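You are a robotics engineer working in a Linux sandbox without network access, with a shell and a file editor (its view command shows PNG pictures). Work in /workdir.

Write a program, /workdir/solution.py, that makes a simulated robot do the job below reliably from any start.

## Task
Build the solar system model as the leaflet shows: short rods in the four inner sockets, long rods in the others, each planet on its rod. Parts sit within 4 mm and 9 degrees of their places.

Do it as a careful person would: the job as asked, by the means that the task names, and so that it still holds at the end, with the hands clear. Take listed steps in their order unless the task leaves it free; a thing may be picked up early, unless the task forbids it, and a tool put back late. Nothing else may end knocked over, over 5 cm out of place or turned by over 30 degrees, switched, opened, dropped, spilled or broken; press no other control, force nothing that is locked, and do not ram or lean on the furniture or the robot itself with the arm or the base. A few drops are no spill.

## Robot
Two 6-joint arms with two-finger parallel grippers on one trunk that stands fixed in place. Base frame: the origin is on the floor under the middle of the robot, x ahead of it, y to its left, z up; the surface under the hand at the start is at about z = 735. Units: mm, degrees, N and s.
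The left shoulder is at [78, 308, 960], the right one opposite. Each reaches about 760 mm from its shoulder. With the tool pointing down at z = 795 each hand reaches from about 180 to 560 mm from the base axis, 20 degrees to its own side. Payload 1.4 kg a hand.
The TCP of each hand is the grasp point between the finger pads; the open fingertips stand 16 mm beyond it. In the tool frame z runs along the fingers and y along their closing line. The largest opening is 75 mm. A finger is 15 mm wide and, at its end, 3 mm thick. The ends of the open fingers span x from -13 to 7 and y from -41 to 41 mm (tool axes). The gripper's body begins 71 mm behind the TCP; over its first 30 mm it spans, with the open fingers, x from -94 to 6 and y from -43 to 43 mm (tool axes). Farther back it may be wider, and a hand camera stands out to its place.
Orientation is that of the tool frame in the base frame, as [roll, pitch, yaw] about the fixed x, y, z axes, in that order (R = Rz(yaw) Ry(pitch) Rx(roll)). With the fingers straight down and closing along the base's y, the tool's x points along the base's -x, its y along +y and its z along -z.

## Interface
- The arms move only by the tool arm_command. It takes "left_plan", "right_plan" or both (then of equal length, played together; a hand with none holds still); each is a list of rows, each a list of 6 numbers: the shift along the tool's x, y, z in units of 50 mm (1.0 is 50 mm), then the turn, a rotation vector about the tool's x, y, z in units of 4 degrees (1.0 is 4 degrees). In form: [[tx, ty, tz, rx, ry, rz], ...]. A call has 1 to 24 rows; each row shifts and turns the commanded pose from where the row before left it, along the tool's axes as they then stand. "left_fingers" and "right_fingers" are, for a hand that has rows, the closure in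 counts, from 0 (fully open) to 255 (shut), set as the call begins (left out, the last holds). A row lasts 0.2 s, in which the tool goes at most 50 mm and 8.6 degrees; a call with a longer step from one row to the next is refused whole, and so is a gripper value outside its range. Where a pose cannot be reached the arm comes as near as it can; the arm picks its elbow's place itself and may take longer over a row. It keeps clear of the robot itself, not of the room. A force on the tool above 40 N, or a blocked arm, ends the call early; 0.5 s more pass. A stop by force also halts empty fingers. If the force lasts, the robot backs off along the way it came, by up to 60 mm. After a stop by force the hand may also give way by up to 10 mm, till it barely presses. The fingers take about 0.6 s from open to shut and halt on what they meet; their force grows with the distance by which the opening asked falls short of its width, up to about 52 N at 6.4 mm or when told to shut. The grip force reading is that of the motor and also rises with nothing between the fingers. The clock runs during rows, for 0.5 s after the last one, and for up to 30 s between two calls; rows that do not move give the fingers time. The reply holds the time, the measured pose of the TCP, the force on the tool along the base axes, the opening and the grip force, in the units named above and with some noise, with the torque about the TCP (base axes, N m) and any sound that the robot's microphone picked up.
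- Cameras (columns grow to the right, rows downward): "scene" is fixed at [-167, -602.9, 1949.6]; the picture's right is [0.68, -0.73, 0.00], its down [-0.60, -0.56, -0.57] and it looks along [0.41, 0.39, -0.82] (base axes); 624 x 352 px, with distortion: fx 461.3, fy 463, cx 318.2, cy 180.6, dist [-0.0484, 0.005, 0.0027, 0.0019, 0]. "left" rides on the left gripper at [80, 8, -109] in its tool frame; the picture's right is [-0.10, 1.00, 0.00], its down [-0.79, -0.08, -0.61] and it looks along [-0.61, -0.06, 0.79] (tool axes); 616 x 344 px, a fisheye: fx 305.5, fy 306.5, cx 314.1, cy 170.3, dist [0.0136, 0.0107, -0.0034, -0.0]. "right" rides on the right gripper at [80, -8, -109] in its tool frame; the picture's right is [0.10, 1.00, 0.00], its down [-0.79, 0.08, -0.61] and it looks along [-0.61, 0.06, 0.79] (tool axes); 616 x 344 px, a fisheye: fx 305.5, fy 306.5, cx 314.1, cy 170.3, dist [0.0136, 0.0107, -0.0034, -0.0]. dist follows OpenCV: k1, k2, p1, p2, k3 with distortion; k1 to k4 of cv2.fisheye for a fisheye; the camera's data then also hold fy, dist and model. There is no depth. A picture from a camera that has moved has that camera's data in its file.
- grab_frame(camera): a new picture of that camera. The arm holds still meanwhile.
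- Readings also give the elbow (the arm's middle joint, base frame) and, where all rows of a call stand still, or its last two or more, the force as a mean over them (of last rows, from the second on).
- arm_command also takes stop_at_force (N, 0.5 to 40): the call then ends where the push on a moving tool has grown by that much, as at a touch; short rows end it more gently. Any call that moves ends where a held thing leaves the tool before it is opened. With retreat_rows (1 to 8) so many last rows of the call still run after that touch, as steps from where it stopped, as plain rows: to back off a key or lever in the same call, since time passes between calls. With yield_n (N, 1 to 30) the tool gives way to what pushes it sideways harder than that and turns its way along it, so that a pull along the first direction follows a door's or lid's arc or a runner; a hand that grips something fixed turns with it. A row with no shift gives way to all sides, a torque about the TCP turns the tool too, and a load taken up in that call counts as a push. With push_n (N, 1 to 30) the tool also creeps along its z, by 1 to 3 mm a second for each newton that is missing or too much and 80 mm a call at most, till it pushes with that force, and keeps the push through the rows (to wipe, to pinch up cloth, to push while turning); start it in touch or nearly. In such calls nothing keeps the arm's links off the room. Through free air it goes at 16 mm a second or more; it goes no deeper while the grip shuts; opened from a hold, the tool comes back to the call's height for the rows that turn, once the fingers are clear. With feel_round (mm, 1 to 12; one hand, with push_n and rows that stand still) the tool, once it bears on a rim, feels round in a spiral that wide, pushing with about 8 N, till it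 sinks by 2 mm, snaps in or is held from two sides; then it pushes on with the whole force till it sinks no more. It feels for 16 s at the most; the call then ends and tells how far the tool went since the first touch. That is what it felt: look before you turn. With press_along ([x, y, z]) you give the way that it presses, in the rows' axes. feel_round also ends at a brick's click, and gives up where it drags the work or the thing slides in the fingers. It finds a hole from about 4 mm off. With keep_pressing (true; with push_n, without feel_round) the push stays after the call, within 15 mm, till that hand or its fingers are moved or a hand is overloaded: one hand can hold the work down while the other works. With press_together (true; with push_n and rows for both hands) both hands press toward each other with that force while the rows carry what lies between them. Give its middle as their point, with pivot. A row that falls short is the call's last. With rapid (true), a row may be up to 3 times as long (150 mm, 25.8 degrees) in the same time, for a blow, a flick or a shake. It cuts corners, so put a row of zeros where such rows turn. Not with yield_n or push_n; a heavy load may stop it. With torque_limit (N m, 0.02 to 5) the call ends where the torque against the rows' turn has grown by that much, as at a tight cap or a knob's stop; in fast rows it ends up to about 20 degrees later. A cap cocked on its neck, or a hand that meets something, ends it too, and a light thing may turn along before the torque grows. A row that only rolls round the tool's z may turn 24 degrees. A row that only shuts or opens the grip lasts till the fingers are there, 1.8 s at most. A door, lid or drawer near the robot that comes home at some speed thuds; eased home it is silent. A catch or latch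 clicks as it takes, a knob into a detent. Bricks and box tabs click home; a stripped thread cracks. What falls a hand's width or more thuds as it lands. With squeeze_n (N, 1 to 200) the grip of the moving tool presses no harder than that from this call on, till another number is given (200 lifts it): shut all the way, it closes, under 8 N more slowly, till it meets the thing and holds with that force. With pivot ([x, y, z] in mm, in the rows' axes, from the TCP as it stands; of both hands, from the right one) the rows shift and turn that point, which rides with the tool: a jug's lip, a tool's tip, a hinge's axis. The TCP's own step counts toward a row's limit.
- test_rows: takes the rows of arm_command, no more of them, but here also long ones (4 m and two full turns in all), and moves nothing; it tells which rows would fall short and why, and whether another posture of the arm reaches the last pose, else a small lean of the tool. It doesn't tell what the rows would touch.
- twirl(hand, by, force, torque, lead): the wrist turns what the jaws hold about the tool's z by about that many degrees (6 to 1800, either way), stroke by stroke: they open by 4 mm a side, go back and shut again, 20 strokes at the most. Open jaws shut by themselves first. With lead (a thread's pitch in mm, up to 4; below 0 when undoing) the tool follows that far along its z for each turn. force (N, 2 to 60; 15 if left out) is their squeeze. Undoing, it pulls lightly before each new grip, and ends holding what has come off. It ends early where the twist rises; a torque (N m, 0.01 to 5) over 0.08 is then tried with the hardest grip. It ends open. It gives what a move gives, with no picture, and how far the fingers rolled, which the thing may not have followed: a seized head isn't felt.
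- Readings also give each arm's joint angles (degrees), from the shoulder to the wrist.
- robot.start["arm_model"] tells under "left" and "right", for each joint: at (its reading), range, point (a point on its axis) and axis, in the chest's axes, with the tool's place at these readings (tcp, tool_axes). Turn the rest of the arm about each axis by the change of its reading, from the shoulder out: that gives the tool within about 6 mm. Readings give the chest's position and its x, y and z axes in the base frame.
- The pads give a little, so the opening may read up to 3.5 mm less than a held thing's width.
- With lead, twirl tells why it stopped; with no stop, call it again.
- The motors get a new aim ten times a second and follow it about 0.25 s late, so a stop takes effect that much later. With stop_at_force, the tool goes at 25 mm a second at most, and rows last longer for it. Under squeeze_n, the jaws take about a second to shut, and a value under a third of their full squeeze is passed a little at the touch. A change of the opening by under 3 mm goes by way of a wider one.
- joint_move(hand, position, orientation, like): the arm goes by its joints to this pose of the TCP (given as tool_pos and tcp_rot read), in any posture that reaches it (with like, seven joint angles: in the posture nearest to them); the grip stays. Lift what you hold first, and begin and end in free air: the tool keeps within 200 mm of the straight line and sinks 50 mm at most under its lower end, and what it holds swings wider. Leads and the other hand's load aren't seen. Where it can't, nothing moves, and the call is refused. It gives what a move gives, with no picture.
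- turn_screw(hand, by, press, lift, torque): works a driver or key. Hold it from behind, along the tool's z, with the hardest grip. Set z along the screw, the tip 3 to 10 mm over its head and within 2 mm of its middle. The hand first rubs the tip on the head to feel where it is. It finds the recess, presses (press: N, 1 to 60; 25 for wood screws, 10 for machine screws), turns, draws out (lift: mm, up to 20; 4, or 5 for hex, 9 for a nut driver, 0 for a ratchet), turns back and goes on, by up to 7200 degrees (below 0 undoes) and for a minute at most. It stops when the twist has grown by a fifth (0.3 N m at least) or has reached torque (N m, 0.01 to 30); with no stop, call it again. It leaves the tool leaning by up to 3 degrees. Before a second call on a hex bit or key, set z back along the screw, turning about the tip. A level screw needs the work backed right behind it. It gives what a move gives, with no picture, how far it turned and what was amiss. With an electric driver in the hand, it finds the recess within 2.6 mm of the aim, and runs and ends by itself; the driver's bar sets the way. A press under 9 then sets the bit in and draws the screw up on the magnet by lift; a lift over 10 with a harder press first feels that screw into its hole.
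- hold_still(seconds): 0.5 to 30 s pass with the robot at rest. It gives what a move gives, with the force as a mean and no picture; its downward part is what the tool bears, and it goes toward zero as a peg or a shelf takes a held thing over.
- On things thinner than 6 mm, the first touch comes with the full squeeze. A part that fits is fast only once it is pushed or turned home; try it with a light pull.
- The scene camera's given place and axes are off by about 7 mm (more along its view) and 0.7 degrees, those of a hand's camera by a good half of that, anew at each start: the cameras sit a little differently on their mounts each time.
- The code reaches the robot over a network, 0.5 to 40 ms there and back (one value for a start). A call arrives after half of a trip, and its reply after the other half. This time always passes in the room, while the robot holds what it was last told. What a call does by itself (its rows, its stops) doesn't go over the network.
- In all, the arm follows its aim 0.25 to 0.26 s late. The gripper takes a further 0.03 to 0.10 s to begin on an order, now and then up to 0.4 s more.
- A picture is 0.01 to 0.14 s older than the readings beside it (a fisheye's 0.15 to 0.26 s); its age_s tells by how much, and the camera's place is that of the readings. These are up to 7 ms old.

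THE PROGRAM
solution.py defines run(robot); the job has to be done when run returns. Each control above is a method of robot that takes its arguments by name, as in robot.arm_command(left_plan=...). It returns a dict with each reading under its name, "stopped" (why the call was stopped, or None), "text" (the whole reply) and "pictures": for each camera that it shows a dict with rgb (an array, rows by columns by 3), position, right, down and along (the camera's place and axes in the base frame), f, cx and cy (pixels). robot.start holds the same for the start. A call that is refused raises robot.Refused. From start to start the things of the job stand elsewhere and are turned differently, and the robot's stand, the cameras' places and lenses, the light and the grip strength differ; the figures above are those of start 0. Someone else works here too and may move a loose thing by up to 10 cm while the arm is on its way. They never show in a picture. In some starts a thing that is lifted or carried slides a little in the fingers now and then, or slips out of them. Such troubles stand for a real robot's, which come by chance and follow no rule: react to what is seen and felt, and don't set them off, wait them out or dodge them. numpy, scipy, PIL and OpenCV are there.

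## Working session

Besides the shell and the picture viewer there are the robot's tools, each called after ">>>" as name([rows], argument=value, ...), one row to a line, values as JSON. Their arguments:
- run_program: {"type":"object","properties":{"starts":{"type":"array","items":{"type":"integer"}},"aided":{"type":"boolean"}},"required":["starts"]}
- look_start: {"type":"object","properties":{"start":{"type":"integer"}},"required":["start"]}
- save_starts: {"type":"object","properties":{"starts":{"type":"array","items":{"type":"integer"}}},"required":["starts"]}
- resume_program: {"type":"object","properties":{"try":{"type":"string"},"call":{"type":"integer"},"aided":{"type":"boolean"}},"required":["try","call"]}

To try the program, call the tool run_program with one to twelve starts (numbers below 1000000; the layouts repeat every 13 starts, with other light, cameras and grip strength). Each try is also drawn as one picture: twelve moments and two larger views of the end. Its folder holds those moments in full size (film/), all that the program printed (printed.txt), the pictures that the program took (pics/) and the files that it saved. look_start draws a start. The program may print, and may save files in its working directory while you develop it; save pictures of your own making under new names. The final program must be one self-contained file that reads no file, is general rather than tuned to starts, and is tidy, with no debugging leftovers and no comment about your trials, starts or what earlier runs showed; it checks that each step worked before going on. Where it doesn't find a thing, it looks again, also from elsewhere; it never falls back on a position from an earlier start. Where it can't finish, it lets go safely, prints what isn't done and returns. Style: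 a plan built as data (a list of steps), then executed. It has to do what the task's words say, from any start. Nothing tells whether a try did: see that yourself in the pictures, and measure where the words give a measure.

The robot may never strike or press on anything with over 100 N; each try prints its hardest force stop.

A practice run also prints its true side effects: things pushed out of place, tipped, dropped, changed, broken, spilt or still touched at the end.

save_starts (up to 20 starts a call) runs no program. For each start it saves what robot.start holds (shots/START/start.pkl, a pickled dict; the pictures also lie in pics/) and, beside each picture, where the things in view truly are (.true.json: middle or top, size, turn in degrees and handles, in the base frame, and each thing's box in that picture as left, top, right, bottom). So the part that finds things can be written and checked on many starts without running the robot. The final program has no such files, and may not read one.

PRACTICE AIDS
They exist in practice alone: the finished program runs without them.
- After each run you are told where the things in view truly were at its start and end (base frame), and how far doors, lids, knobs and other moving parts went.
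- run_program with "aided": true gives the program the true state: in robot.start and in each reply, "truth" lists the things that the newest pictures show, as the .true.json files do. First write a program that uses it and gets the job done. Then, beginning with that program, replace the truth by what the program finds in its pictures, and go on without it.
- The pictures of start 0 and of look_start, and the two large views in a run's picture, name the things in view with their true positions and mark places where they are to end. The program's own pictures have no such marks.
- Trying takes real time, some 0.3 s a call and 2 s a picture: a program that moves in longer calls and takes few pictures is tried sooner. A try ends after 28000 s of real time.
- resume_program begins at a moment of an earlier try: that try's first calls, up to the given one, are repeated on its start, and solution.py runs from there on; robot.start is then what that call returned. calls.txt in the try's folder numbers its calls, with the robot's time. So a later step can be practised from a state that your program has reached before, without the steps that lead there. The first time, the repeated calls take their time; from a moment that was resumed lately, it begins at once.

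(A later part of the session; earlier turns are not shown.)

```bash
cd /workdir; wc -l src/*.py dev/*.py; cat dev/build.sh; cat src/a_geometry.py src/b_edges.py
```

```text
   178 src/a_geometry.py
   169 src/b_edges.py
   102 src/c_kinematics.py
   120 src/d_estimate.py
    55 src/e_hand_shape.py
   180 src/f_things.py
   118 src/g_world.py
   166 src/h_hand.py
   136 src/i_parts.py
   189 src/j_finding.py
   273 src/l_planning.py
   411 src/m_job.py
    34 src/z_main.py
    39 dev/base0.py
    13 dev/c1.py
    63 dev/common.py
    21 dev/d1.py
    37 dev/d2.py
    16 dev/d3.py
    13 dev/f1.py
    68 dev/f2.py
    28 dev/g1.py
    15 dev/g2.py
     6 dev/hook.py
    12 dev/j1.py
     6 dev/j2.py
    22 dev/j3.py
    19 dev/k1.py
    14 dev/lay.py
    28 dev/lib.py
    13 dev/m1.py
    79 dev/m2.py
    38 dev/m3.py
    29 dev/m4.py
    57 dev/m5.py
    12 dev/m6.py
     5 dev/o1.py
     9 dev/o2.py
    24 dev/o3.py
    30 dev/off.py
    11 dev/ov.py
    26 dev/p10.py
    20 dev/p11.py
     9 dev/p12.py
    25 dev/p2.py
    27 dev/p3.py
    26 dev/p4.py
    22 dev/p5.py
    23 dev/p6.py
    41 dev/p7.py
    17 dev/p8.py
    18 dev/p9.py
    10 dev/q1.py
    12 dev/q2.py
    19 dev/q3.py
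    11 dev/q4.py
    22 dev/q5.py
     5 dev/q6.py
    23 dev/q7.py
    16 dev/q8.py
     6 dev/q9.py
    32 dev/r1.py
    70 dev/r2.py
    41 dev/s1.py
    15 dev/s2.py
    24 dev/s3.py
    90 dev/spy.py
    15 dev/st1.py
    20 dev/st2.py
     4 dev/sub.py
     9 dev/t1.py
    14 dev/t2.py
    10 dev/t3.py
    18 dev/v1.py
    14 dev/v2.py
    24 dev/v3.py
    11 dev/v4.py
    15 dev/v5.py
  3662 total
#!/bin/bash
# usage: build.sh probe.py  -> library + dev helpers + probe ; no argument -> the final program
cd /workdir
if [ -z "$1" ]; then cat src/[a-z]_*.py > solution.py; else cat src/[a-z]_*.py dev/hook.py "$@" > solution.py; fi
python3 -c "import ast;ast.parse(open('/workdir/solution.py').read())" && wc -l solution.py
"""Builds the solar system model: rods into the sockets of the base, then each planet on its rod."""
import collections
import contextlib
import itertools
import math

import cv2
import numpy as np
from scipy import ndimage

UP = np.array([0.0, 0.0, 1.0])
DEGREE = math.pi / 180


# ---------------------------------------------------------------- geometry

def unit(v):
    v = np.asarray(v, float)
    return v / np.maximum(np.linalg.norm(v, axis=-1, keepdims=True), 1e-12)


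def norm(v):
    return float(np.linalg.norm(v))


def rot(v):
    """Rotation matrix of a rotation vector."""
    return cv2.Rodrigues(np.asarray(v, float))[0]


def rotvec(R):
    v = 0.5 * np.array([R[2, 1] - R[1, 2], R[0, 2] - R[2, 0], R[1, 0] - R[0, 1]])
    s, c = norm(v), 0.5 * (np.trace(R) - 1)
    if s > 1e-3 or c > 0:
        return v * (math.atan2(s, c) / s if s > 1e-12 else 1.0)
    return cv2.Rodrigues(R)[0].ravel()


def turn(axis, degrees):
    return rot(np.asarray(axis, float) * math.radians(degrees))


def angle(a, b):
    return math.degrees(math.acos(np.clip(unit(a) @ unit(b), -1, 1)))


def swing(a, b):
    """The smallest rotation that takes direction a to direction b."""
    return turn(unit(np.cross(a, b)), angle(a, b))


def across(a):
    """Two unit vectors that are square to a and to each other."""
    u = unit(np.cross(a, UP if abs(unit(a)[2]) < 0.9 else [1.0, 0.0, 0.0]))
    return u, np.cross(unit(a), u)


def basis(axis):
    return np.column_stack([*across(axis), unit(axis)])


def frame(R, p):
    T = np.eye(4)
    T[:3, :3], T[:3, 3] = R, p
    return T


def inv(T):
    return frame(T[:3, :3].T, -T[:3, :3].T @ T[:3, 3])


def carry(T, points):
    return np.asarray(points, float) @ T[:3, :3].T + T[:3, 3]


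def shifted(T, d):
    return frame(T[:3, :3], T[:3, 3] + d)


def nudged(T, d):
    """T shifted by d[:3] and turned about its own origin by d[3:], both in the outer axes."""
    return frame(rot(d[3:]) @ T[:3, :3], T[:3, 3] + d[:3])


def gap(A, B):
    """The nudge that takes pose B to pose A."""
    return np.concatenate([A[:3, 3] - B[:3, 3], rotvec(A[:3, :3] @ B[:3, :3].T)])


def spread_of(mm, degrees, axes=np.eye(3)):
    """The covariance of a nudge that is about this large along and about the given axes."""
    sizes = np.concatenate([np.broadcast_to(mm, 3), np.broadcast_to(degrees, 3) * DEGREE])
    root = np.kron(np.eye(2), axes) * sizes
    return root @ root.T


def pivoted(spread, lever):
    """The covariance of a nudge of a point that lies at this lever from the point that is nudged."""
    L = np.eye(6)
    L[:3, 3:] = np.cross(lever, np.eye(3))
    return L @ spread @ L.T


def from_euler(angles):
    return turn(UP, angles[2]) @ turn([0, 1, 0], angles[1]) @ turn([1, 0, 0], angles[0])


def aimed(yaw, pitch, roll=0.0):
    """Tool axes: fingers down, leaned forward by pitch towards the heading yaw, rolled about the fingers."""
    return turn(UP, yaw) @ turn([0, 1, 0], -pitch) @ np.diag([-1.0, 1.0, -1.0]) @ turn(UP, roll)


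class Picture:
    """A camera picture with its lens; points and rays are in the camera's axes."""

    def __init__(self, data):
        self.rgb = np.asarray(data["rgb"], np.float32)
        self.size = np.array(self.rgb.shape[1::-1])
        self.focal = np.array([data["f"], data.get("fy", data["f"])], float)
        self.middle = np.array([data["cx"], data["cy"]], float)
        self.dist = np.asarray(data.get("dist", np.zeros(5)), float)
        self.fisheye = data.get("model") == "fisheye"
        u, _, vt = np.linalg.svd(np.column_stack([data["right"], data["down"], data["along"]]))
        self.given = frame(u @ vt, data["position"])
        self.pose = self.given

    def _bend(self, theta):
        k, t = self.dist, theta * theta
        return theta * (1 + t * (k[0] + t * (k[1] + t * (k[2] + t * k[3]))))

    def _distort(self, xy):
        k1, k2, p1, p2, k3 = self.dist[:5]
        x, y = xy[..., 0], xy[..., 1]
        r2 = np.minimum(x * x + y * y, 2.0)
        radial = 1 + r2 * (k1 + r2 * (k2 + r2 * k3))
        return np.stack([x * radial + 2 * p1 * x * y + p2 * (r2 + 2 * x * x),
                         y * radial + p1 * (r2 + 2 * y * y) + 2 * p2 * x * y], -1)

    def pixels(self, points):
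        P = np.asarray(points, float)
        if self.fisheye:
            r = np.maximum(np.hypot(P[..., 0], P[..., 1]), 1e-9)
            xy = P[..., :2] * (self._bend(np.minimum(np.arctan2(r, P[..., 2]), 1.6)) / r)[..., None]
        else:
            xy = self._distort(P[..., :2] / np.maximum(P[..., 2:], 1e-3))
        return xy * self.focal + self.middle

    def rays(self, pixels):
        seen = (np.asarray(pixels, float) - self.middle) / self.focal
        if self.fisheye:
            r = np.maximum(np.linalg.norm(seen, axis=-1), 1e-9)
            theta = r.copy()
            for _ in range(8):
                theta = theta + 0.9 * (r - self._bend(theta))
            return np.concatenate([seen * (np.sin(theta) / r)[..., None], np.cos(theta)[..., None]], -1)
        xy = seen.copy()
        for _ in range(8):
            xy = xy + seen - self._distort(xy)
        return unit(np.concatenate([xy, np.ones_like(xy[..., :1])], -1))

    def project(self, points):
        """Pixels of points of the room."""
        return self.pixels(carry(inv(self.pose), points))

    def on_plane(self, pixels, z):
        """Where the rays of these pixels meet the level plane at height z."""
        d = self.rays(pixels) @ self.pose[:3, :3].T
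        return self.pose[:3, 3] + d * ((z - self.pose[2, 3]) / np.minimum(d[..., 2:], -1e-3))

    def inside(self, pixels, margin=0):
        return np.all((pixels >= margin) & (pixels <= self.size - 1 - margin), axis=-1)

    def sample(self, pixels, image=None):
        image = self.rgb if image is None else image
        flat = np.asarray(pixels, np.float32).reshape(-1, 2)
        grid = np.pad(flat, ((0, 256 - len(flat) % 256), (0, 0))).reshape(-1, 256, 2)
        out = cv2.remap(image, grid, None, cv2.INTER_LINEAR, borderMode=cv2.BORDER_REPLICATE)
        return out.reshape(-1, *image.shape[2:])[:len(flat)].reshape(np.shape(pixels)[:-1] + image.shape[2:])


# ---------------------------------------------------------------- outlines and edges

class Outline:
    """Points on the visible outline of a thing, each with its tangent and its outward direction (or none)."""

    def __init__(self, points, tangents, outward, part=0):
        self.points = np.asarray(points, float).reshape(-1, 3)
        self.tangents = np.broadcast_to(tangents, self.points.shape)
        self.outward = np.broadcast_to(outward, self.points.shape)
        self.part = np.broadcast_to(part, len(self.points))

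    def __len__(self):
        return len(self.points)

    def __getitem__(self, keep):
        return Outline(self.points[keep], self.tangents[keep], self.outward[keep], self.part[keep])

    def flipped(self):
        return Outline(self.points, self.tangents, -self.outward, self.part)


def joined(outlines):
    return Outline(*(np.concatenate([getattr(o, name) for o in outlines])
                     for name in ("points", "tangents", "outward", "part")))


def circle(middle, axis, radius, count, part=0):
    u, v = across(axis)
    a = (np.arange(count) + 0.5)[:, None] * (2 * np.pi / count)
    out = np.cos(a) * u + np.sin(a) * v
    return Outline(middle + radius * out, np.cross(unit(axis), out), out, part)


def segment(a, b, outward, count, part=0):
    a, b = np.asarray(a, float), np.asarray(b, float)
    s = (np.arange(count) + 0.5)[:, None] / count
    return Outline(a + s * (b - a), unit(b - a), unit(outward), part)


def ball_outline(eye, middle, radius, count, part=0):
    sight = np.asarray(eye) - middle
    k = min(radius / norm(sight), 0.99)
    return circle(middle + unit(sight) * radius * k, sight, radius * math.sqrt(1 - k * k), count, part)


def post_outline(eye, foot, top, radius, round_count, side_count, part=0):
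    """The outline of a cylinder, as its foot's arc, its two sides and its top's arc."""
    foot, top = np.asarray(foot, float), np.asarray(top, float)
    axis = unit(top - foot)
    sight = eye - foot
    flat = sight - axis * (sight @ axis)
    k = min(radius / max(norm(flat), 1e-6), 1.0)
    arcs = []
    for end, way in ((foot, -axis), (top, axis)):
        ring = circle(end, axis, radius, round_count, part)
        near = ring.outward @ unit(flat) > k
        arcs.append(ring[~near if (eye - end) @ way > 0 else near])
    sides = []
    for sign in (1, -1):
        out = k * unit(flat) + sign * math.sqrt(1 - k * k) * np.cross(axis, unit(flat))
        sides.append(segment(foot + radius * out, top + radius * out, out, side_count if k < 1 else 0, part))
    return arcs[0], joined(sides), arcs[1]


def hidden(eye, points, solids):
    """Which points lie behind one of the solids, each a capsule (end, end, radius)."""
    mask = np.zeros(len(points), bool)
    length = np.linalg.norm(points - eye, axis=1)
    d = (points - eye) / length[:, None]
    for a, b, radius in solids:
        e, w = b - a, a - eye
        de, dw = d @ e, d @ w
        s = np.clip((de * dw - e @ w) / np.maximum(e @ e - de * de, 1e-6), 0, 1)
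        t = np.clip(dw + s * de, 0, length)
        mask |= np.linalg.norm(w + s[:, None] * e - t[:, None] * d, axis=1) < radius
    return mask


def find_edges(picture, to_camera, outline, reach, likeness=None, blocked=None):
    """Looks along the normal of each outline point for the edge in the picture.

    likeness is an image that is 1 inside the outline and 0 outside. Returns the outline points that
    found an edge, the edges' pixels, their normals, and how many points were in view.
    """
    P = carry(to_camera, outline.points)
    R = to_camera[:3, :3]
    at = picture.pixels(P)
    along = unit(picture.pixels(P + 0.2 * outline.tangents @ R.T) - at)
    normal = np.stack([-along[:, 1], along[:, 0]], 1)
    side = np.sum(normal * (picture.pixels(P + 0.2 * outline.outward @ R.T) - at), 1)
    normal *= np.where(side < 0, -1, 1)[:, None]
    keep = picture.inside(at, 3) & (P[:, 2] > 5)
    if blocked is not None and len(at):
        keep &= picture.sample(at, blocked) < 0.5
    outline, at, along, normal = outline[keep], at[keep], along[keep], normal[keep]
    if not len(at):
        return outline, at, normal, 0
    s = np.arange(-reach - 3, reach + 3.01, 0.5)
    line = at[:, None] + s[None, :, None] * normal[:, None]
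    colours = sum(picture.sample(line + k * along[:, None]) for k in (-0.8, 0, 0.8)) / 3
    slope = np.linalg.norm(ndimage.gaussian_filter1d(colours, 1.4, axis=1, order=1), axis=2) * 2
    score = slope / (slope + 6.0)
    if likeness is not None:
        like = ndimage.uniform_filter1d(picture.sample(line, likeness), 3, axis=1)
        score *= np.clip(np.roll(like, 5, 1) - np.roll(like, -5, 1) + 9 * (side == 0)[:, None], 0, 1)
    peak = (slope >= np.roll(slope, 1, 1)) & (slope > np.roll(slope, -1, 1)) & (np.abs(s) <= reach)
    score = score * peak * picture.inside(line, 2)
    if blocked is not None:
        score = score * (picture.sample(line, blocked) < 0.5)
    best = np.argmax(score * np.exp(-0.5 * (s / (1.2 * reach)) ** 2), 1).clip(1, len(s) - 2)
    n = np.arange(len(at))
    a, b, c = slope[n, best - 1], slope[n, best], slope[n, best + 1]
    offset = s[best] + 0.25 * (c - a) / np.maximum(2 * b - a - c, 1e-6)
    good = score[n, best] > 0.15
    return outline[good], (at + offset[:, None] * normal)[good], normal[good], len(at)


def pixel_slopes(picture, P, normals):
    """How far each point's image moves along its normal as the point moves in the camera's axes."""
    at = picture.pixels(P)
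    return np.stack([np.sum((picture.pixels(P + 0.05 * e) - at) * normals, 1) / 0.05 for e in np.eye(3)], 1)


class Fit:
    """A thing's pose in the camera's axes, what the edges tell about it, and how many of them agree."""

    def __init__(self, pose, seen=0, parts=(), information=None, pull=None):
        self.pose, self.seen, self.parts = pose, seen, np.asarray(parts, int)
        self.information = np.zeros((6, 6)) if information is None else information
        self.pull = np.zeros(6) if pull is None else pull
        self.hits = len(self.parts)
        self.share = self.hits / max(seen, 1)
        self.good = self.hits >= 25 and self.share >= 0.55
        self.match = 0.0


def fit_pose(picture, guess, spread, outline_of, reaches, likeness=None, blocked=None):
    """Fits a thing's pose in the camera's axes to the edges in a picture.

    spread is the covariance of the guess (as a nudge), outline_of gives the thing's outline for an
    eye in the thing's own axes, and reaches are the search distances of the rounds, in pixels.
    """
    pose, prior = guess, np.linalg.inv(spread)
    fit = Fit(pose)
    for reach in reaches:
        found, pixels, normals, seen = find_edges(picture, pose, outline_of(inv(pose)[:3, 3]), reach,
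                                                  likeness, blocked)
        if len(found) < 4:
            return Fit(pose, seen)
        width = max(0.7, reach / 2)
        for scale in (2 * width, width, width, width):
            P = carry(pose, found.points)
            miss = np.sum((pixels - picture.pixels(P)) * normals, 1)
            slopes = pixel_slopes(picture, P, normals)
            J = np.hstack([slopes, np.cross(P - pose[:3, 3], slopes)])
            w = (1 + (miss / scale) ** 2) ** -2 / scale ** 2
            information, pull = J.T @ (J * w[:, None]), J.T @ (w * miss)
            step = np.linalg.solve(information + prior, pull + prior @ gap(guess, pose))
            pose = nudged(pose, step)
        fit = Fit(pose, seen, found.part[np.abs(miss) < 1.0], information, pull - information @ step)
    return fit


def chroma(rgb):
    """Colour without its brightness."""
    logs = np.log(np.asarray(rgb, np.float32) + 6.0)
    return np.stack([logs[..., 0] - logs[..., 2], logs[..., 1] - 0.5 * (logs[..., 0] + logs[..., 2])], -1)
```

```bash
cd /workdir; cat src/c_kinematics.py src/d_estimate.py src/e_hand_shape.py src/f_things.py
```

```text
# ---------------------------------------------------------------- the arms' kinematics

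JOINTS = [0, 1, 3, 4, 5, 6]


def spin(axis, radians):
    """Rotation matrices about one axis, for an array of angles."""
    K = np.cross(np.eye(3), axis)
    a = np.asarray(radians)[..., None, None]
    return np.eye(3) + np.sin(a) * K + (1 - np.cos(a)) * (K @ K)


def wrap(radians):
    return (radians + np.pi) % (2 * np.pi) - np.pi


class Chain:
    """One arm as its motors report it: a turntable, three joints in a plane, a side joint and a roll."""

    def __init__(self, model, chest):
        self.at = np.radians(np.array(model["at"], float)[JOINTS])
        self.limits = np.radians(np.array(model["range"], float)[JOINTS])
        self.points = np.array(model["point"], float)[JOINTS] + chest
        self.axes = unit(np.array(model["axis"], float)[JOINTS])
        u, _, vt = np.linalg.svd(np.array(model["tool_axes"], float).T)
        self.rest = frame(u @ vt, np.array(model["tcp"], float) + chest)
        self.foot = self.points[0]
        self.ahead = unit(np.cross(self.axes[1], UP))
        self.wrist = self.points[5] + self.axes[5] * ((self.points[4] - self.points[5]) @ self.axes[5])
        self.wrist_in_tool = carry(inv(self.rest), self.wrist)
        upper, lower = (self._flat(self.points[i + 1] - self.points[i]) for i in (1, 2))
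        straight = self.at[2] + np.angle(lower / upper)
        self.limits[2, 0] = max(self.limits[2, 0], straight + math.radians(8))

    def forward(self, q):
        """The tool's pose, and the matrix that turns joint steps into a nudge of the tool."""
        T, points, axes = np.eye(4), [], []
        for point, axis, change in zip(self.points, self.axes, q - self.at):
            points.append(carry(T, point))
            axes.append(T[:3, :3] @ axis)
            R = rot(axis * change)
            T = T @ frame(R, point - R @ point)
        T = T @ self.rest
        return T, np.hstack([np.cross(axes, T[:3, 3] - np.array(points)), axes]).T

    def _flat(self, v):
        return v @ self.ahead + 1j * v[..., 2]

    def inverse(self, R, p):
        """Joint angles for arrays of tool poses; a pose out of reach gets a straight elbow."""
        wrist = p + R @ self.wrist_in_tool - self.foot
        heading = wrap(np.arctan2(wrist[:, 1], wrist[:, 0]) - math.atan2(self.ahead[1], self.ahead[0]))
        back = spin(UP, -heading)
        R, wrist = back @ R, np.einsum("nij,nj->ni", back, wrist)
        shoulder, elbow, knuckle, rest_wrist = (self._flat(v - self.foot) for v in (*self.points[1:4], self.wrist))
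        last = self._flat(R[:, :, 2])
        last = last / np.maximum(np.abs(last), 1e-9) * abs(rest_wrist - knuckle)
        reach = self._flat(wrist) - last - shoulder
        upper, lower = elbow - shoulder, knuckle - elbow
        cosine = (abs(upper) ** 2 + np.abs(reach) ** 2 - abs(lower) ** 2) / (2 * abs(upper) * np.abs(reach))
        first = reach / np.abs(reach) * abs(upper) * np.exp(1j * np.arccos(np.clip(cosine, -1, 1)))
        a, b, c = (-np.angle(now / then) for now, then in
                   ((first, upper), (reach - first, lower), (last, rest_wrist - knuckle)))
        local = spin(self.axes[1], -c) @ R
        side, z0 = self.axes[4], self.rest[:3, 2]
        lean = np.arctan2(np.cross(z0, local[:, :, 2]) @ side, local[:, :, 2] @ z0)
        x = np.einsum("nij,nj->ni", spin(side, -lean), local[:, :, 0])
        roll = np.arctan2(np.cross(self.rest[:3, 0], x) @ self.axes[5], x @ self.rest[:3, 0])
        q = self.at + np.stack([heading * self.axes[0][2], a, b - a, c - b, lean, roll], 1)
        middle = self.limits.mean(1)
        return middle + wrap(q - middle)

    def room(self, q):
        """How far, in degrees, these joint angles stay from the nearest end."""
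        return np.degrees(np.minimum(q - self.limits[:, 0], self.limits[:, 1] - q).min(-1))

    def solve(self, T):
        """Exact joint angles for one tool pose."""
        q = self.inverse(T[None, :3, :3], T[None, :3, 3])[0]
        for _ in range(2):
            now, J = self.forward(q)
            q = q + np.clip(np.linalg.lstsq(J, gap(T, now), rcond=1e-7)[0], -0.01, 0.01)
        return q

    def forearm(self, q):
        """Points along the forearm, for an array of joint angles."""
        change = q - self.at
        shoulder, elbow, knuckle = (self._flat(point - self.foot) for point in self.points[1:4])
        upper = shoulder + (elbow - shoulder) * np.exp(-1j * change[:, 1:2])
        flat = upper + (knuckle - elbow) * np.exp(-1j * (change[:, 1:2] + change[:, 2:3])) * np.linspace(0.3, 1, 5)
        ahead = spin(self.axes[0], change[:, 0]) @ self.ahead
        return self.foot + flat.real[..., None] * ahead[:, None] + flat.imag[..., None] * UP

    def loads(self, q):
        """The weight's torque on the three joints of the arm's plane, roughly, in N m."""
        change = np.cumsum((q - self.at)[..., 1:4], axis=-1)
        ends = (self.points[2], self.points[3], self.rest[:3, 3] - 100 * self.rest[:3, 2])
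        links = np.array([self._flat(b - a) for a, b in zip(self.points[1:4], ends)])
        moments = (links * np.exp(-1j * change)).real * [0.030, 0.018, 0.011]
        return np.cumsum(moments[..., ::-1], axis=-1)[..., ::-1]


# ---------------------------------------------------------------- where the hands and the fixtures truly are

TABLE = 735.0
HANDS = ("left", "right")


class Estimate:
    """A Kalman filter over the arms' errors and the places of the flat things that stand on the table.

    An arm has joint offsets, a shift, sag under weight, a small error of its camera's mount and a
    passing error (backlash) that fades as it moves. A fixture has x, y and its turn.
    """

    OFFSET, SHIFT, SAG, MOUNT, PASSING = slice(0, 6), slice(6, 9), slice(9, 12), slice(12, 18), slice(18, 24)
    PASSING_SPREAD = np.array([0.8] * 3 + [0.15 * DEGREE] * 3)
    ARM_SPREAD = np.concatenate([np.array([1.0, 2.5, 1.5, 3.5, 2.0, 2.5]) * DEGREE, [60.0] * 3,
                                 np.array([0.1, 0.3, 0.6]) * DEGREE, [0.4] * 3, [0.2 * DEGREE] * 3, PASSING_SPREAD])
    EDGE_FLOOR = np.diag([0.15] * 3 + [0.06 * DEGREE] * 3) ** 2

    def __init__(self, chains):
        self.chains = chains
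        self.index = {hand: np.arange(24) + 24 * i for i, hand in enumerate(HANDS)}
        self.x = np.zeros(48)
        self.P = np.diag(np.tile(self.ARM_SPREAD, 2) ** 2)
        self.mount = {}
        self.last_q = {}
        for hand, y in zip(HANDS, (150, -150)):
            self.pin(hand, frame(aimed(0, 0), [370, y, 850]), 5.0)

    def pin(self, hand, read, mm):
        """Enters that, whatever the joints' errors, the fingertips lie about this near to their reading here."""
        H = np.zeros((3, len(self.x)))
        H[:, self.index[hand]] = self.true_tool(hand, read)[1][:3]
        self.P = self.P - self.P @ H.T @ np.linalg.solve(H @ self.P @ H.T + mm * mm * np.eye(3), H @ self.P)

    def knows(self, name):
        return name in self.index

    def put(self, name, pose, mm=40.0, degrees=10.0):
        """Enters a fixture anew, forgetting where it was."""
        if name not in self.index:
            self.index[name] = np.arange(3) + len(self.x)
            self.x, self.P = np.pad(self.x, (0, 3)), np.pad(self.P, (0, 3))
        i = self.index[name]
        self.x[i] = pose[0, 3], pose[1, 3], math.atan2(pose[1, 0], pose[0, 0])
        self.P[i, :] = self.P[:, i] = 0
        self.loosen(name, mm, degrees)

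    def loosen(self, name, mm, degrees):
        i = self.index[name]
        self.P[i, i] += np.array([mm, mm, degrees * DEGREE]) ** 2

    def fixture(self, name, x=None):
        px, py, yaw = (self.x if x is None else x)[self.index[name]]
        return frame(rot(UP * yaw), [px, py, TABLE])

    def joint_errors(self, hand, q, x=None):
        e = (self.x if x is None else x)[self.index[hand]]
        errors = np.zeros(np.shape(q)) + e[self.OFFSET]
        errors[..., 1:4] += e[self.SAG] * self.chains[hand].loads(q)
        return errors

    def shift(self, hand):
        return self.x[self.index[hand]][self.SHIFT]

    def true_tool(self, hand, read, x=None):
        """The true pose of the tool for a read one, and its slopes along the arm's errors."""
        chain, e = self.chains[hand], (self.x if x is None else x)[self.index[hand]]
        q = chain.solve(read)
        T, J = chain.forward(q + self.joint_errors(hand, q, x))
        T = shifted(T @ inv(chain.forward(q)[0]) @ read, e[self.SHIFT])
        own = np.kron(np.eye(2), T[:3, :3])
        T = nudged(T, own @ e[self.MOUNT] + e[self.PASSING])
        return T, np.hstack([J, np.eye(6, 3), J[:, 1:4] * chain.loads(q), own, np.eye(6)])

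    def reading_for(self, hand, T):
        """The pose that the motors read when the tool is truly at T."""
        chain = self.chains[hand]
        q = chain.solve(shifted(T, -self.shift(hand)))
        read = chain.forward(q - self.joint_errors(hand, q))[0]
        for _ in range(3):
            read = nudged(read, gap(T, self.true_tool(hand, read)[0]))
        return read

    def moved(self, hand, read):
        """Lets the passing error fade by how far the arm went since its last picture."""
        q = self.chains[hand].solve(read)
        way = np.degrees(np.abs(q - self.last_q.get(hand, q)).max())
        self.last_q[hand] = q
        keep = math.exp(-way / 25) * (1 - 0.15 * min(way / 0.5, 1))
        i = self.index[hand][self.PASSING]
        self.x[i] *= keep
        self.P[i, :] *= keep
        self.P[:, i] *= keep
        self.P[i, i] += (1 - keep * keep) * self.PASSING_SPREAD ** 2

    def expected(self, hand, read, name, x=None):
        """A fixture's pose in the hand camera's axes, and its slopes along the state."""
        T, J = self.true_tool(hand, read, x)
        eye, thing = inv(T @ self.mount[hand]), self.fixture(name, x)
        lever = np.eye(6)
        lever[:3, 3:] = np.cross(np.eye(3), T[:3, 3] - thing[:3, 3])
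        H = np.zeros((6, len(self.x)))
        H[:, self.index[hand]] = -lever @ J
        H[:, self.index[name]] = np.eye(6)[:, [0, 1, 5]]
        return eye @ thing, np.kron(np.eye(2), eye[:3, :3]) @ H

    def update(self, hand, read, name, fit):
        soften = np.linalg.inv(np.eye(6) + fit.information @ self.EDGE_FLOOR)
        information, pull = soften @ fit.information, soften @ fit.pull
        x = self.x
        for _ in range(3):
            pose, H = self.expected(hand, read, name, x)
            gain = self.P @ H.T @ np.linalg.inv(np.eye(6) + information @ H @ self.P @ H.T)
            x = self.x + gain @ (pull + information @ (gap(fit.pose, pose) + H @ (x - self.x)))
        self.x = x
        self.P = self.P - gain @ information @ H @ self.P
        self.P = 0.5 * (self.P + self.P.T)


# ---------------------------------------------------------------- the shape of a hand

OPEN = 75.0
FINGER_BACK = np.array([[-6.15, -0.43, 11.5], [-42.2, 1.7, -28.5]])
FINGER_FRONT = np.array([[6.9, 2.8, 14.3], [7.15, 7.5, -12.9], [7.25, 25.0, -55.2]])
FINGER_SECTIONS = ((16, -3, 3), (4, -13, 4.5), (-13, -28, 7.5), (-34, -47, 16.5), (-55, -66, 25), (-71, -80, 25))
HAND_HULL = [((-10, 0, -10), (-35, 0, -70), 48), ((-44, 0, -90), (-44, 0, -270), 56), ((0, 0, -120), (90, 0, -120), 24)]


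def finger_outline(width):
    def edge(a, b, outward, count, part):
        return segment(a + 0.06 * (b - a), b + 0.06 * (a - b), outward, count, part)

    edges = []
    for part, side in enumerate((1, -1)):
        back, front = ((corners + [0, width / 2, 0]) * [1, side, 1] for corners in (FINGER_BACK, FINGER_FRONT))
        edges += [edge(*back, [0, -side, 0], 24, part), edge(*front[:2], [0, side, 0], 12, part),
                  edge(*front[1:], [0, side, 0], 20, part),
                  segment(front[0] - [0, 2.0 * side, 0], front[0] - [0, 0.75 * side, 0], UP, 3, part)]
    return joined(edges)


def hand_mask(picture, mount, width, margin=3):
    """An image that is 1 where the hand's own fingers and body hide the room."""
    blocks = []
    for side in (1, -1):
        rings = [np.array([[x, side * (width / 2 + y), z] for x, y in ((back, 0), (7.3, 0), (7.3, thick))])
                 for z, back, thick in FINGER_SECTIONS]
        blocks += [np.vstack(pair) for pair in zip(rings, rings[1:])]
    for y in (-45, -15, 15):
        blocks.append(np.array([[x, y + dy, z] for x, z in ((9, -62), (9, -110), (-20, -62)) for dy in (0, 30)]))
    mask = np.zeros(picture.rgb.shape[:2], np.uint8)
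    for corners in blocks:
        points = (corners[:, None] + corners[None]).reshape(-1, 3) / 2
        cv2.fillConvexPoly(mask, cv2.convexHull(np.int32(np.round(picture.pixels(carry(inv(mount), points))))), 1)
    grown = cv2.getStructuringElement(cv2.MORPH_ELLIPSE, (2 * margin + 1, 2 * margin + 1))
    return cv2.dilate(mask, grown).astype(np.float32)


def hand_balls(width):
    """Balls (x, y, z, radius, in the tool's axes) that together cover a hand with this opening."""
    balls = []
    depths, backs, thicks = np.array(FINGER_SECTIONS, float)[::-1].T
    for z in (14, 9, 3, -4, -12, -21, -31, -43, -58):
        back, radius = np.interp(z, depths, backs), np.interp(z, depths, thicks) / 2 + 0.5
        count = int((7 - back) / max(1.6 * radius, 5.0)) + 1
        for x in np.linspace(back + 0.8 * radius, 7 - 0.8 * radius, max(count, 2)):
            balls += [(x, side * (width / 2 + radius - 0.5), z, radius) for side in (1, -1)]
    balls += [(x, side * (width / 2 + 12), -58, 13) for x in (-68, -83) for side in (1, -1)]
    balls += [(x, y, -86, 18) for x in np.linspace(-79, -9, 4) for y in np.linspace(-30, 30, 3)]
    balls += [(-44, 0, z, 40) for z in (-130, -170, -210, -250)] + [(-95, 0, -200, 42)]
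    balls += [(x, 0, -120, 14) for x in (5, 25, 45, 65)] + [(88, y, -119, 18) for y in (-8, 8)]
    return np.array(balls, float)


# ---------------------------------------------------------------- the things of the job

WOOD = np.array([170.0, 150.0, 120.0])
SOCKETS = {"Mercury": (-11.84, 54.88), "Venus": (-43.03, -50.43), "Earth": (-73.77, 19.18), "Mars": (28.68, -81.60),
           "Jupiter": (66.16, 71.67), "Saturn": (101.64, -38.40), "Uranus": (-75.00, 91.65),
           "Neptune": (-38.46, -121.57)}
SHELF_FRONT, SHELF_LOW, SHELF_TOP = 163.0, 785.0, 864.0


def at(xy, z):
    return np.array([xy[0], xy[1], z], float)


def ramp(value, zero, one):
    return np.clip((value - zero) / (one - zero), 0, 1)


def corner_distance(a, b):
    """The distance from a corner's region, given the distances from its two sides."""
    return np.where((a > 0) & (b > 0), np.hypot(a, b), np.maximum(a, b))


class View(Picture):
    """A picture of a hand's camera, balanced so that the table has its usual colour."""

    def __init__(self, data, hand):
        super().__init__(data)
        self.hand, self.width = hand.name, hand.width
        self.read = self.given @ inv(hand.given_mount)
        self.raw = self.rgb
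        self.prepare(hand.balance, hand.estimate.mount[hand.name])

    def prepare(self, balance, mount):
        self.rgb = (self.raw * balance).astype(np.float32)
        smooth = cv2.GaussianBlur(self.rgb, (0, 0), 0.7)
        self.warmth, self.green = np.moveaxis(chroma(smooth), -1, 0).copy()
        self.light = np.log((smooth.mean(2) + 6) / np.float32(WOOD.mean() + 6))
        self.blocked = hand_mask(self, mount, self.width)
        self._grain = None

    def grain(self):
        """The direction across the edges at each pixel, as a vector of the doubled angle; 0 where there are none."""
        if self._grain is None:
            logs = np.log(self.rgb + 12)
            logs = cv2.GaussianBlur(3 * logs - 2 * logs.mean(2, keepdims=True), (0, 0), 0.9)
            gx, gy = (cv2.Sobel(logs, -1, *order) / 8 for order in ((1, 0), (0, 1)))
            xx, yy, xy = (cv2.GaussianBlur(m.mean(2), (0, 0), 1.2) for m in (gx * gx, gy * gy, gx * gy))
            self._grain = np.dstack([xx - yy, 2 * xy]) / (xx + yy + np.float32(0.012) ** 2)[..., None]
        return self._grain

    def cool(self):
        return -self.warmth / 0.4

    def navy(self):
        return ramp(self.warmth, -0.15, -0.4) * ramp(self.light, -0.3, -0.6)

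    def slate(self):
        return ramp(self.warmth, 0.1, -0.1) * ramp(self.warmth, -0.65, -0.45) * ramp(self.green, -0.08, -0.02)

    def orange(self):
        return ramp(self.warmth, 0.8, 1.3)

    def white(self):
        return ramp(self.warmth, 0.3, 0.18) * ramp(self.light, -0.3, -0.05)


class Base:
    """The disc with the sun and the eight sockets."""

    name, yaws = "base", [0]
    RADIUS, TOP, SOCKET_TOP, SOCKET_RADIUS = 140.0, 17.3, 33.6, 7.25
    SUN, SUN_RADIUS = np.array([0.0, 0.0, 30.0]), 32.0
    likeness = staticmethod(View.cool)
    footprint = circle(np.zeros(3), UP, RADIUS, 16).points

    def patches(self):
        """Points where a colour is expected (weight over 0) or not expected, for the first search."""
        def ring(*radii):
            return np.vstack([circle(np.zeros(3), UP, radius, 24).points for radius in radii])
        return [(View.navy, self.TOP, ring(65, 95, 120), 0.45), (View.navy, self.TOP, ring(165), -0.3),
                (View.orange, 35, ring(8, 18), 0.25)]

    def outline(self, eye, sockets=True):
        sun = ball_outline(eye, self.SUN, self.SUN_RADIUS, 60, 9).flipped()
        edges = [circle(UP * self.TOP, UP, self.RADIUS, 200, 8), sun[sun.points[:, 2] > self.TOP]]
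        for i, xy in enumerate(SOCKETS.values() if sockets else ()):
            post = post_outline(eye, at(xy, self.TOP), at(xy, self.SOCKET_TOP), self.SOCKET_RADIUS, 24, 5, i)
            edges += [edge.flipped() for edge in post]
        return joined(edges)

    def solids(self):
        return [(self.SUN, self.SUN, self.SUN_RADIUS - 0.5)] + [
            (at(xy, self.TOP), at(xy, self.SOCKET_TOP - 5), self.SOCKET_RADIUS - 0.5) for xy in SOCKETS.values()]

    def gaps(self, p):
        """How far points lie beside it and above it."""
        return np.hypot(p[..., 0], p[..., 1]) - self.RADIUS, p[..., 2] - self.TOP


class Board:
    """A flat board with eight wooden posts on it."""

    TOP, yaws = 8.0, range(-90, 90, 4)
    likeness = staticmethod(View.cool)

    def __init__(self, name, half, places, posts):
        self.name, self.half, self.posts = name, np.array(half), posts
        self.places = list(itertools.product(*places))
        self.footprint = np.array([at(self.half * signs, 0) for signs in itertools.product((1, -1), repeat=2)])

    def patches(self):
        def border(by):
            x, y = self.half + by
            return np.array([(a * x, b * y, 0) for a in np.linspace(-1, 1, 11) for b in np.linspace(-1, 1, 5)
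                             if abs(a) == 1 or abs(b) == 1])
        return [(View.slate, self.TOP, np.vstack([border(-8), border(-45)]), 0.55),
                (View.slate, self.TOP, border(12), -0.45)]

    def outline(self, eye):
        edges = []
        for k, way in enumerate(np.array([[1.0, 0, 0], [-1, 0, 0], [0, 1, 0], [0, -1, 0]])):
            out, length = self.half[k // 2], self.half[1 - k // 2]
            middle, along = way * out + UP * (0 if eye @ way > out else self.TOP), np.cross(UP, way) * (length - 2)
            edges.append(segment(middle - along, middle + along, way, int(length / 5), 8 + k))
        low, high, radius = self.posts[0]
        for i, xy in enumerate(self.places):
            post = post_outline(eye, at(xy, low), at(xy, high), radius, 20, int((high - low) / 4), i)
            edges += [edge.flipped() for edge in post[:3 if len(self.posts) == 1 else 2]]
        return joined(edges)

    def solids(self):
        return [(at(xy, low), at(xy, high - 0.6 * radius), radius - 0.5)
                for xy in self.places for low, high, radius in self.posts]

    def gaps(self, p):
        return (np.abs(p[..., :2]) - self.half).max(-1), p[..., 2] - self.TOP


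class Leaflet:
    """The leaning board with the leaflet; its origin is the middle of its lower edge."""

    name, yaws = "leaflet", range(-48, 49, 4)
    TOP = math.nan
    HALF, FOOT, RISE = 211.5, np.array([0.0, 0.0, 3.0]), np.array([149.5, 0.0, 262.0])
    footprint = np.array([[0, HALF, 0], [0, -HALF, 0]])

    @staticmethod
    def likeness(view):
        return (view.light - 1.5 * view.warmth) / 0.3

    def patches(self):
        def row(share, ys):
            return np.array([self.FOOT + share * self.RISE + [0, y, 0] for y in ys])
        lower = np.linspace(-200, 200, 21)
        patches = [(View.white, 12, row(0.035, lower), 0.25), (View.white, 0, row(-0.08, lower), -0.25)]
        for share in (0.1, 0.25, 0.45, 0.7):
            z = self.FOOT[2] + share * self.RISE[2]
            patches += [(View.white, z, row(share, [-203, -140, -70, 0, 70, 140, 203]), 0.0625),
                        (View.white, z, row(share, [-235, -223, 223, 235]), -0.0625)]
        return patches

    def outline(self, eye):
        a, b = self.FOOT + [0, self.HALF, 0], self.FOOT - [0, self.HALF, 0]
        return joined([segment(a, b, -self.RISE, 50, 0), segment(a + self.RISE, b + self.RISE, self.RISE, 40, 1),
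                       segment(a, a + self.RISE, [0, 1, 0], 40, 2), segment(b, b + self.RISE, [0, -1, 0], 40, 3)])

    def solids(self):
        return []

    def gaps(self, p):
        before = (p - self.FOOT) @ unit(np.cross(self.RISE, [0, 1, 0]))
        return corner_distance(np.abs(p[..., 1]) - self.HALF, before), p[..., 2] - self.FOOT[2] - self.RISE[2]


BASE, LEAFLET = Base(), Leaflet()
RACK = Board("rack", (119.6, 54.4), ((-90, -30, 30, 90), (-30, 30)), [(8, 24, 7.4)])
TRAY = Board("tray", (149.2, 79.4), ((-114, -38, 38, 114), (-43, 43)), [(8, 16, 7.14), (16, 24, 3.9)])
FIXTURES = (BASE, RACK, TRAY, LEAFLET)
```

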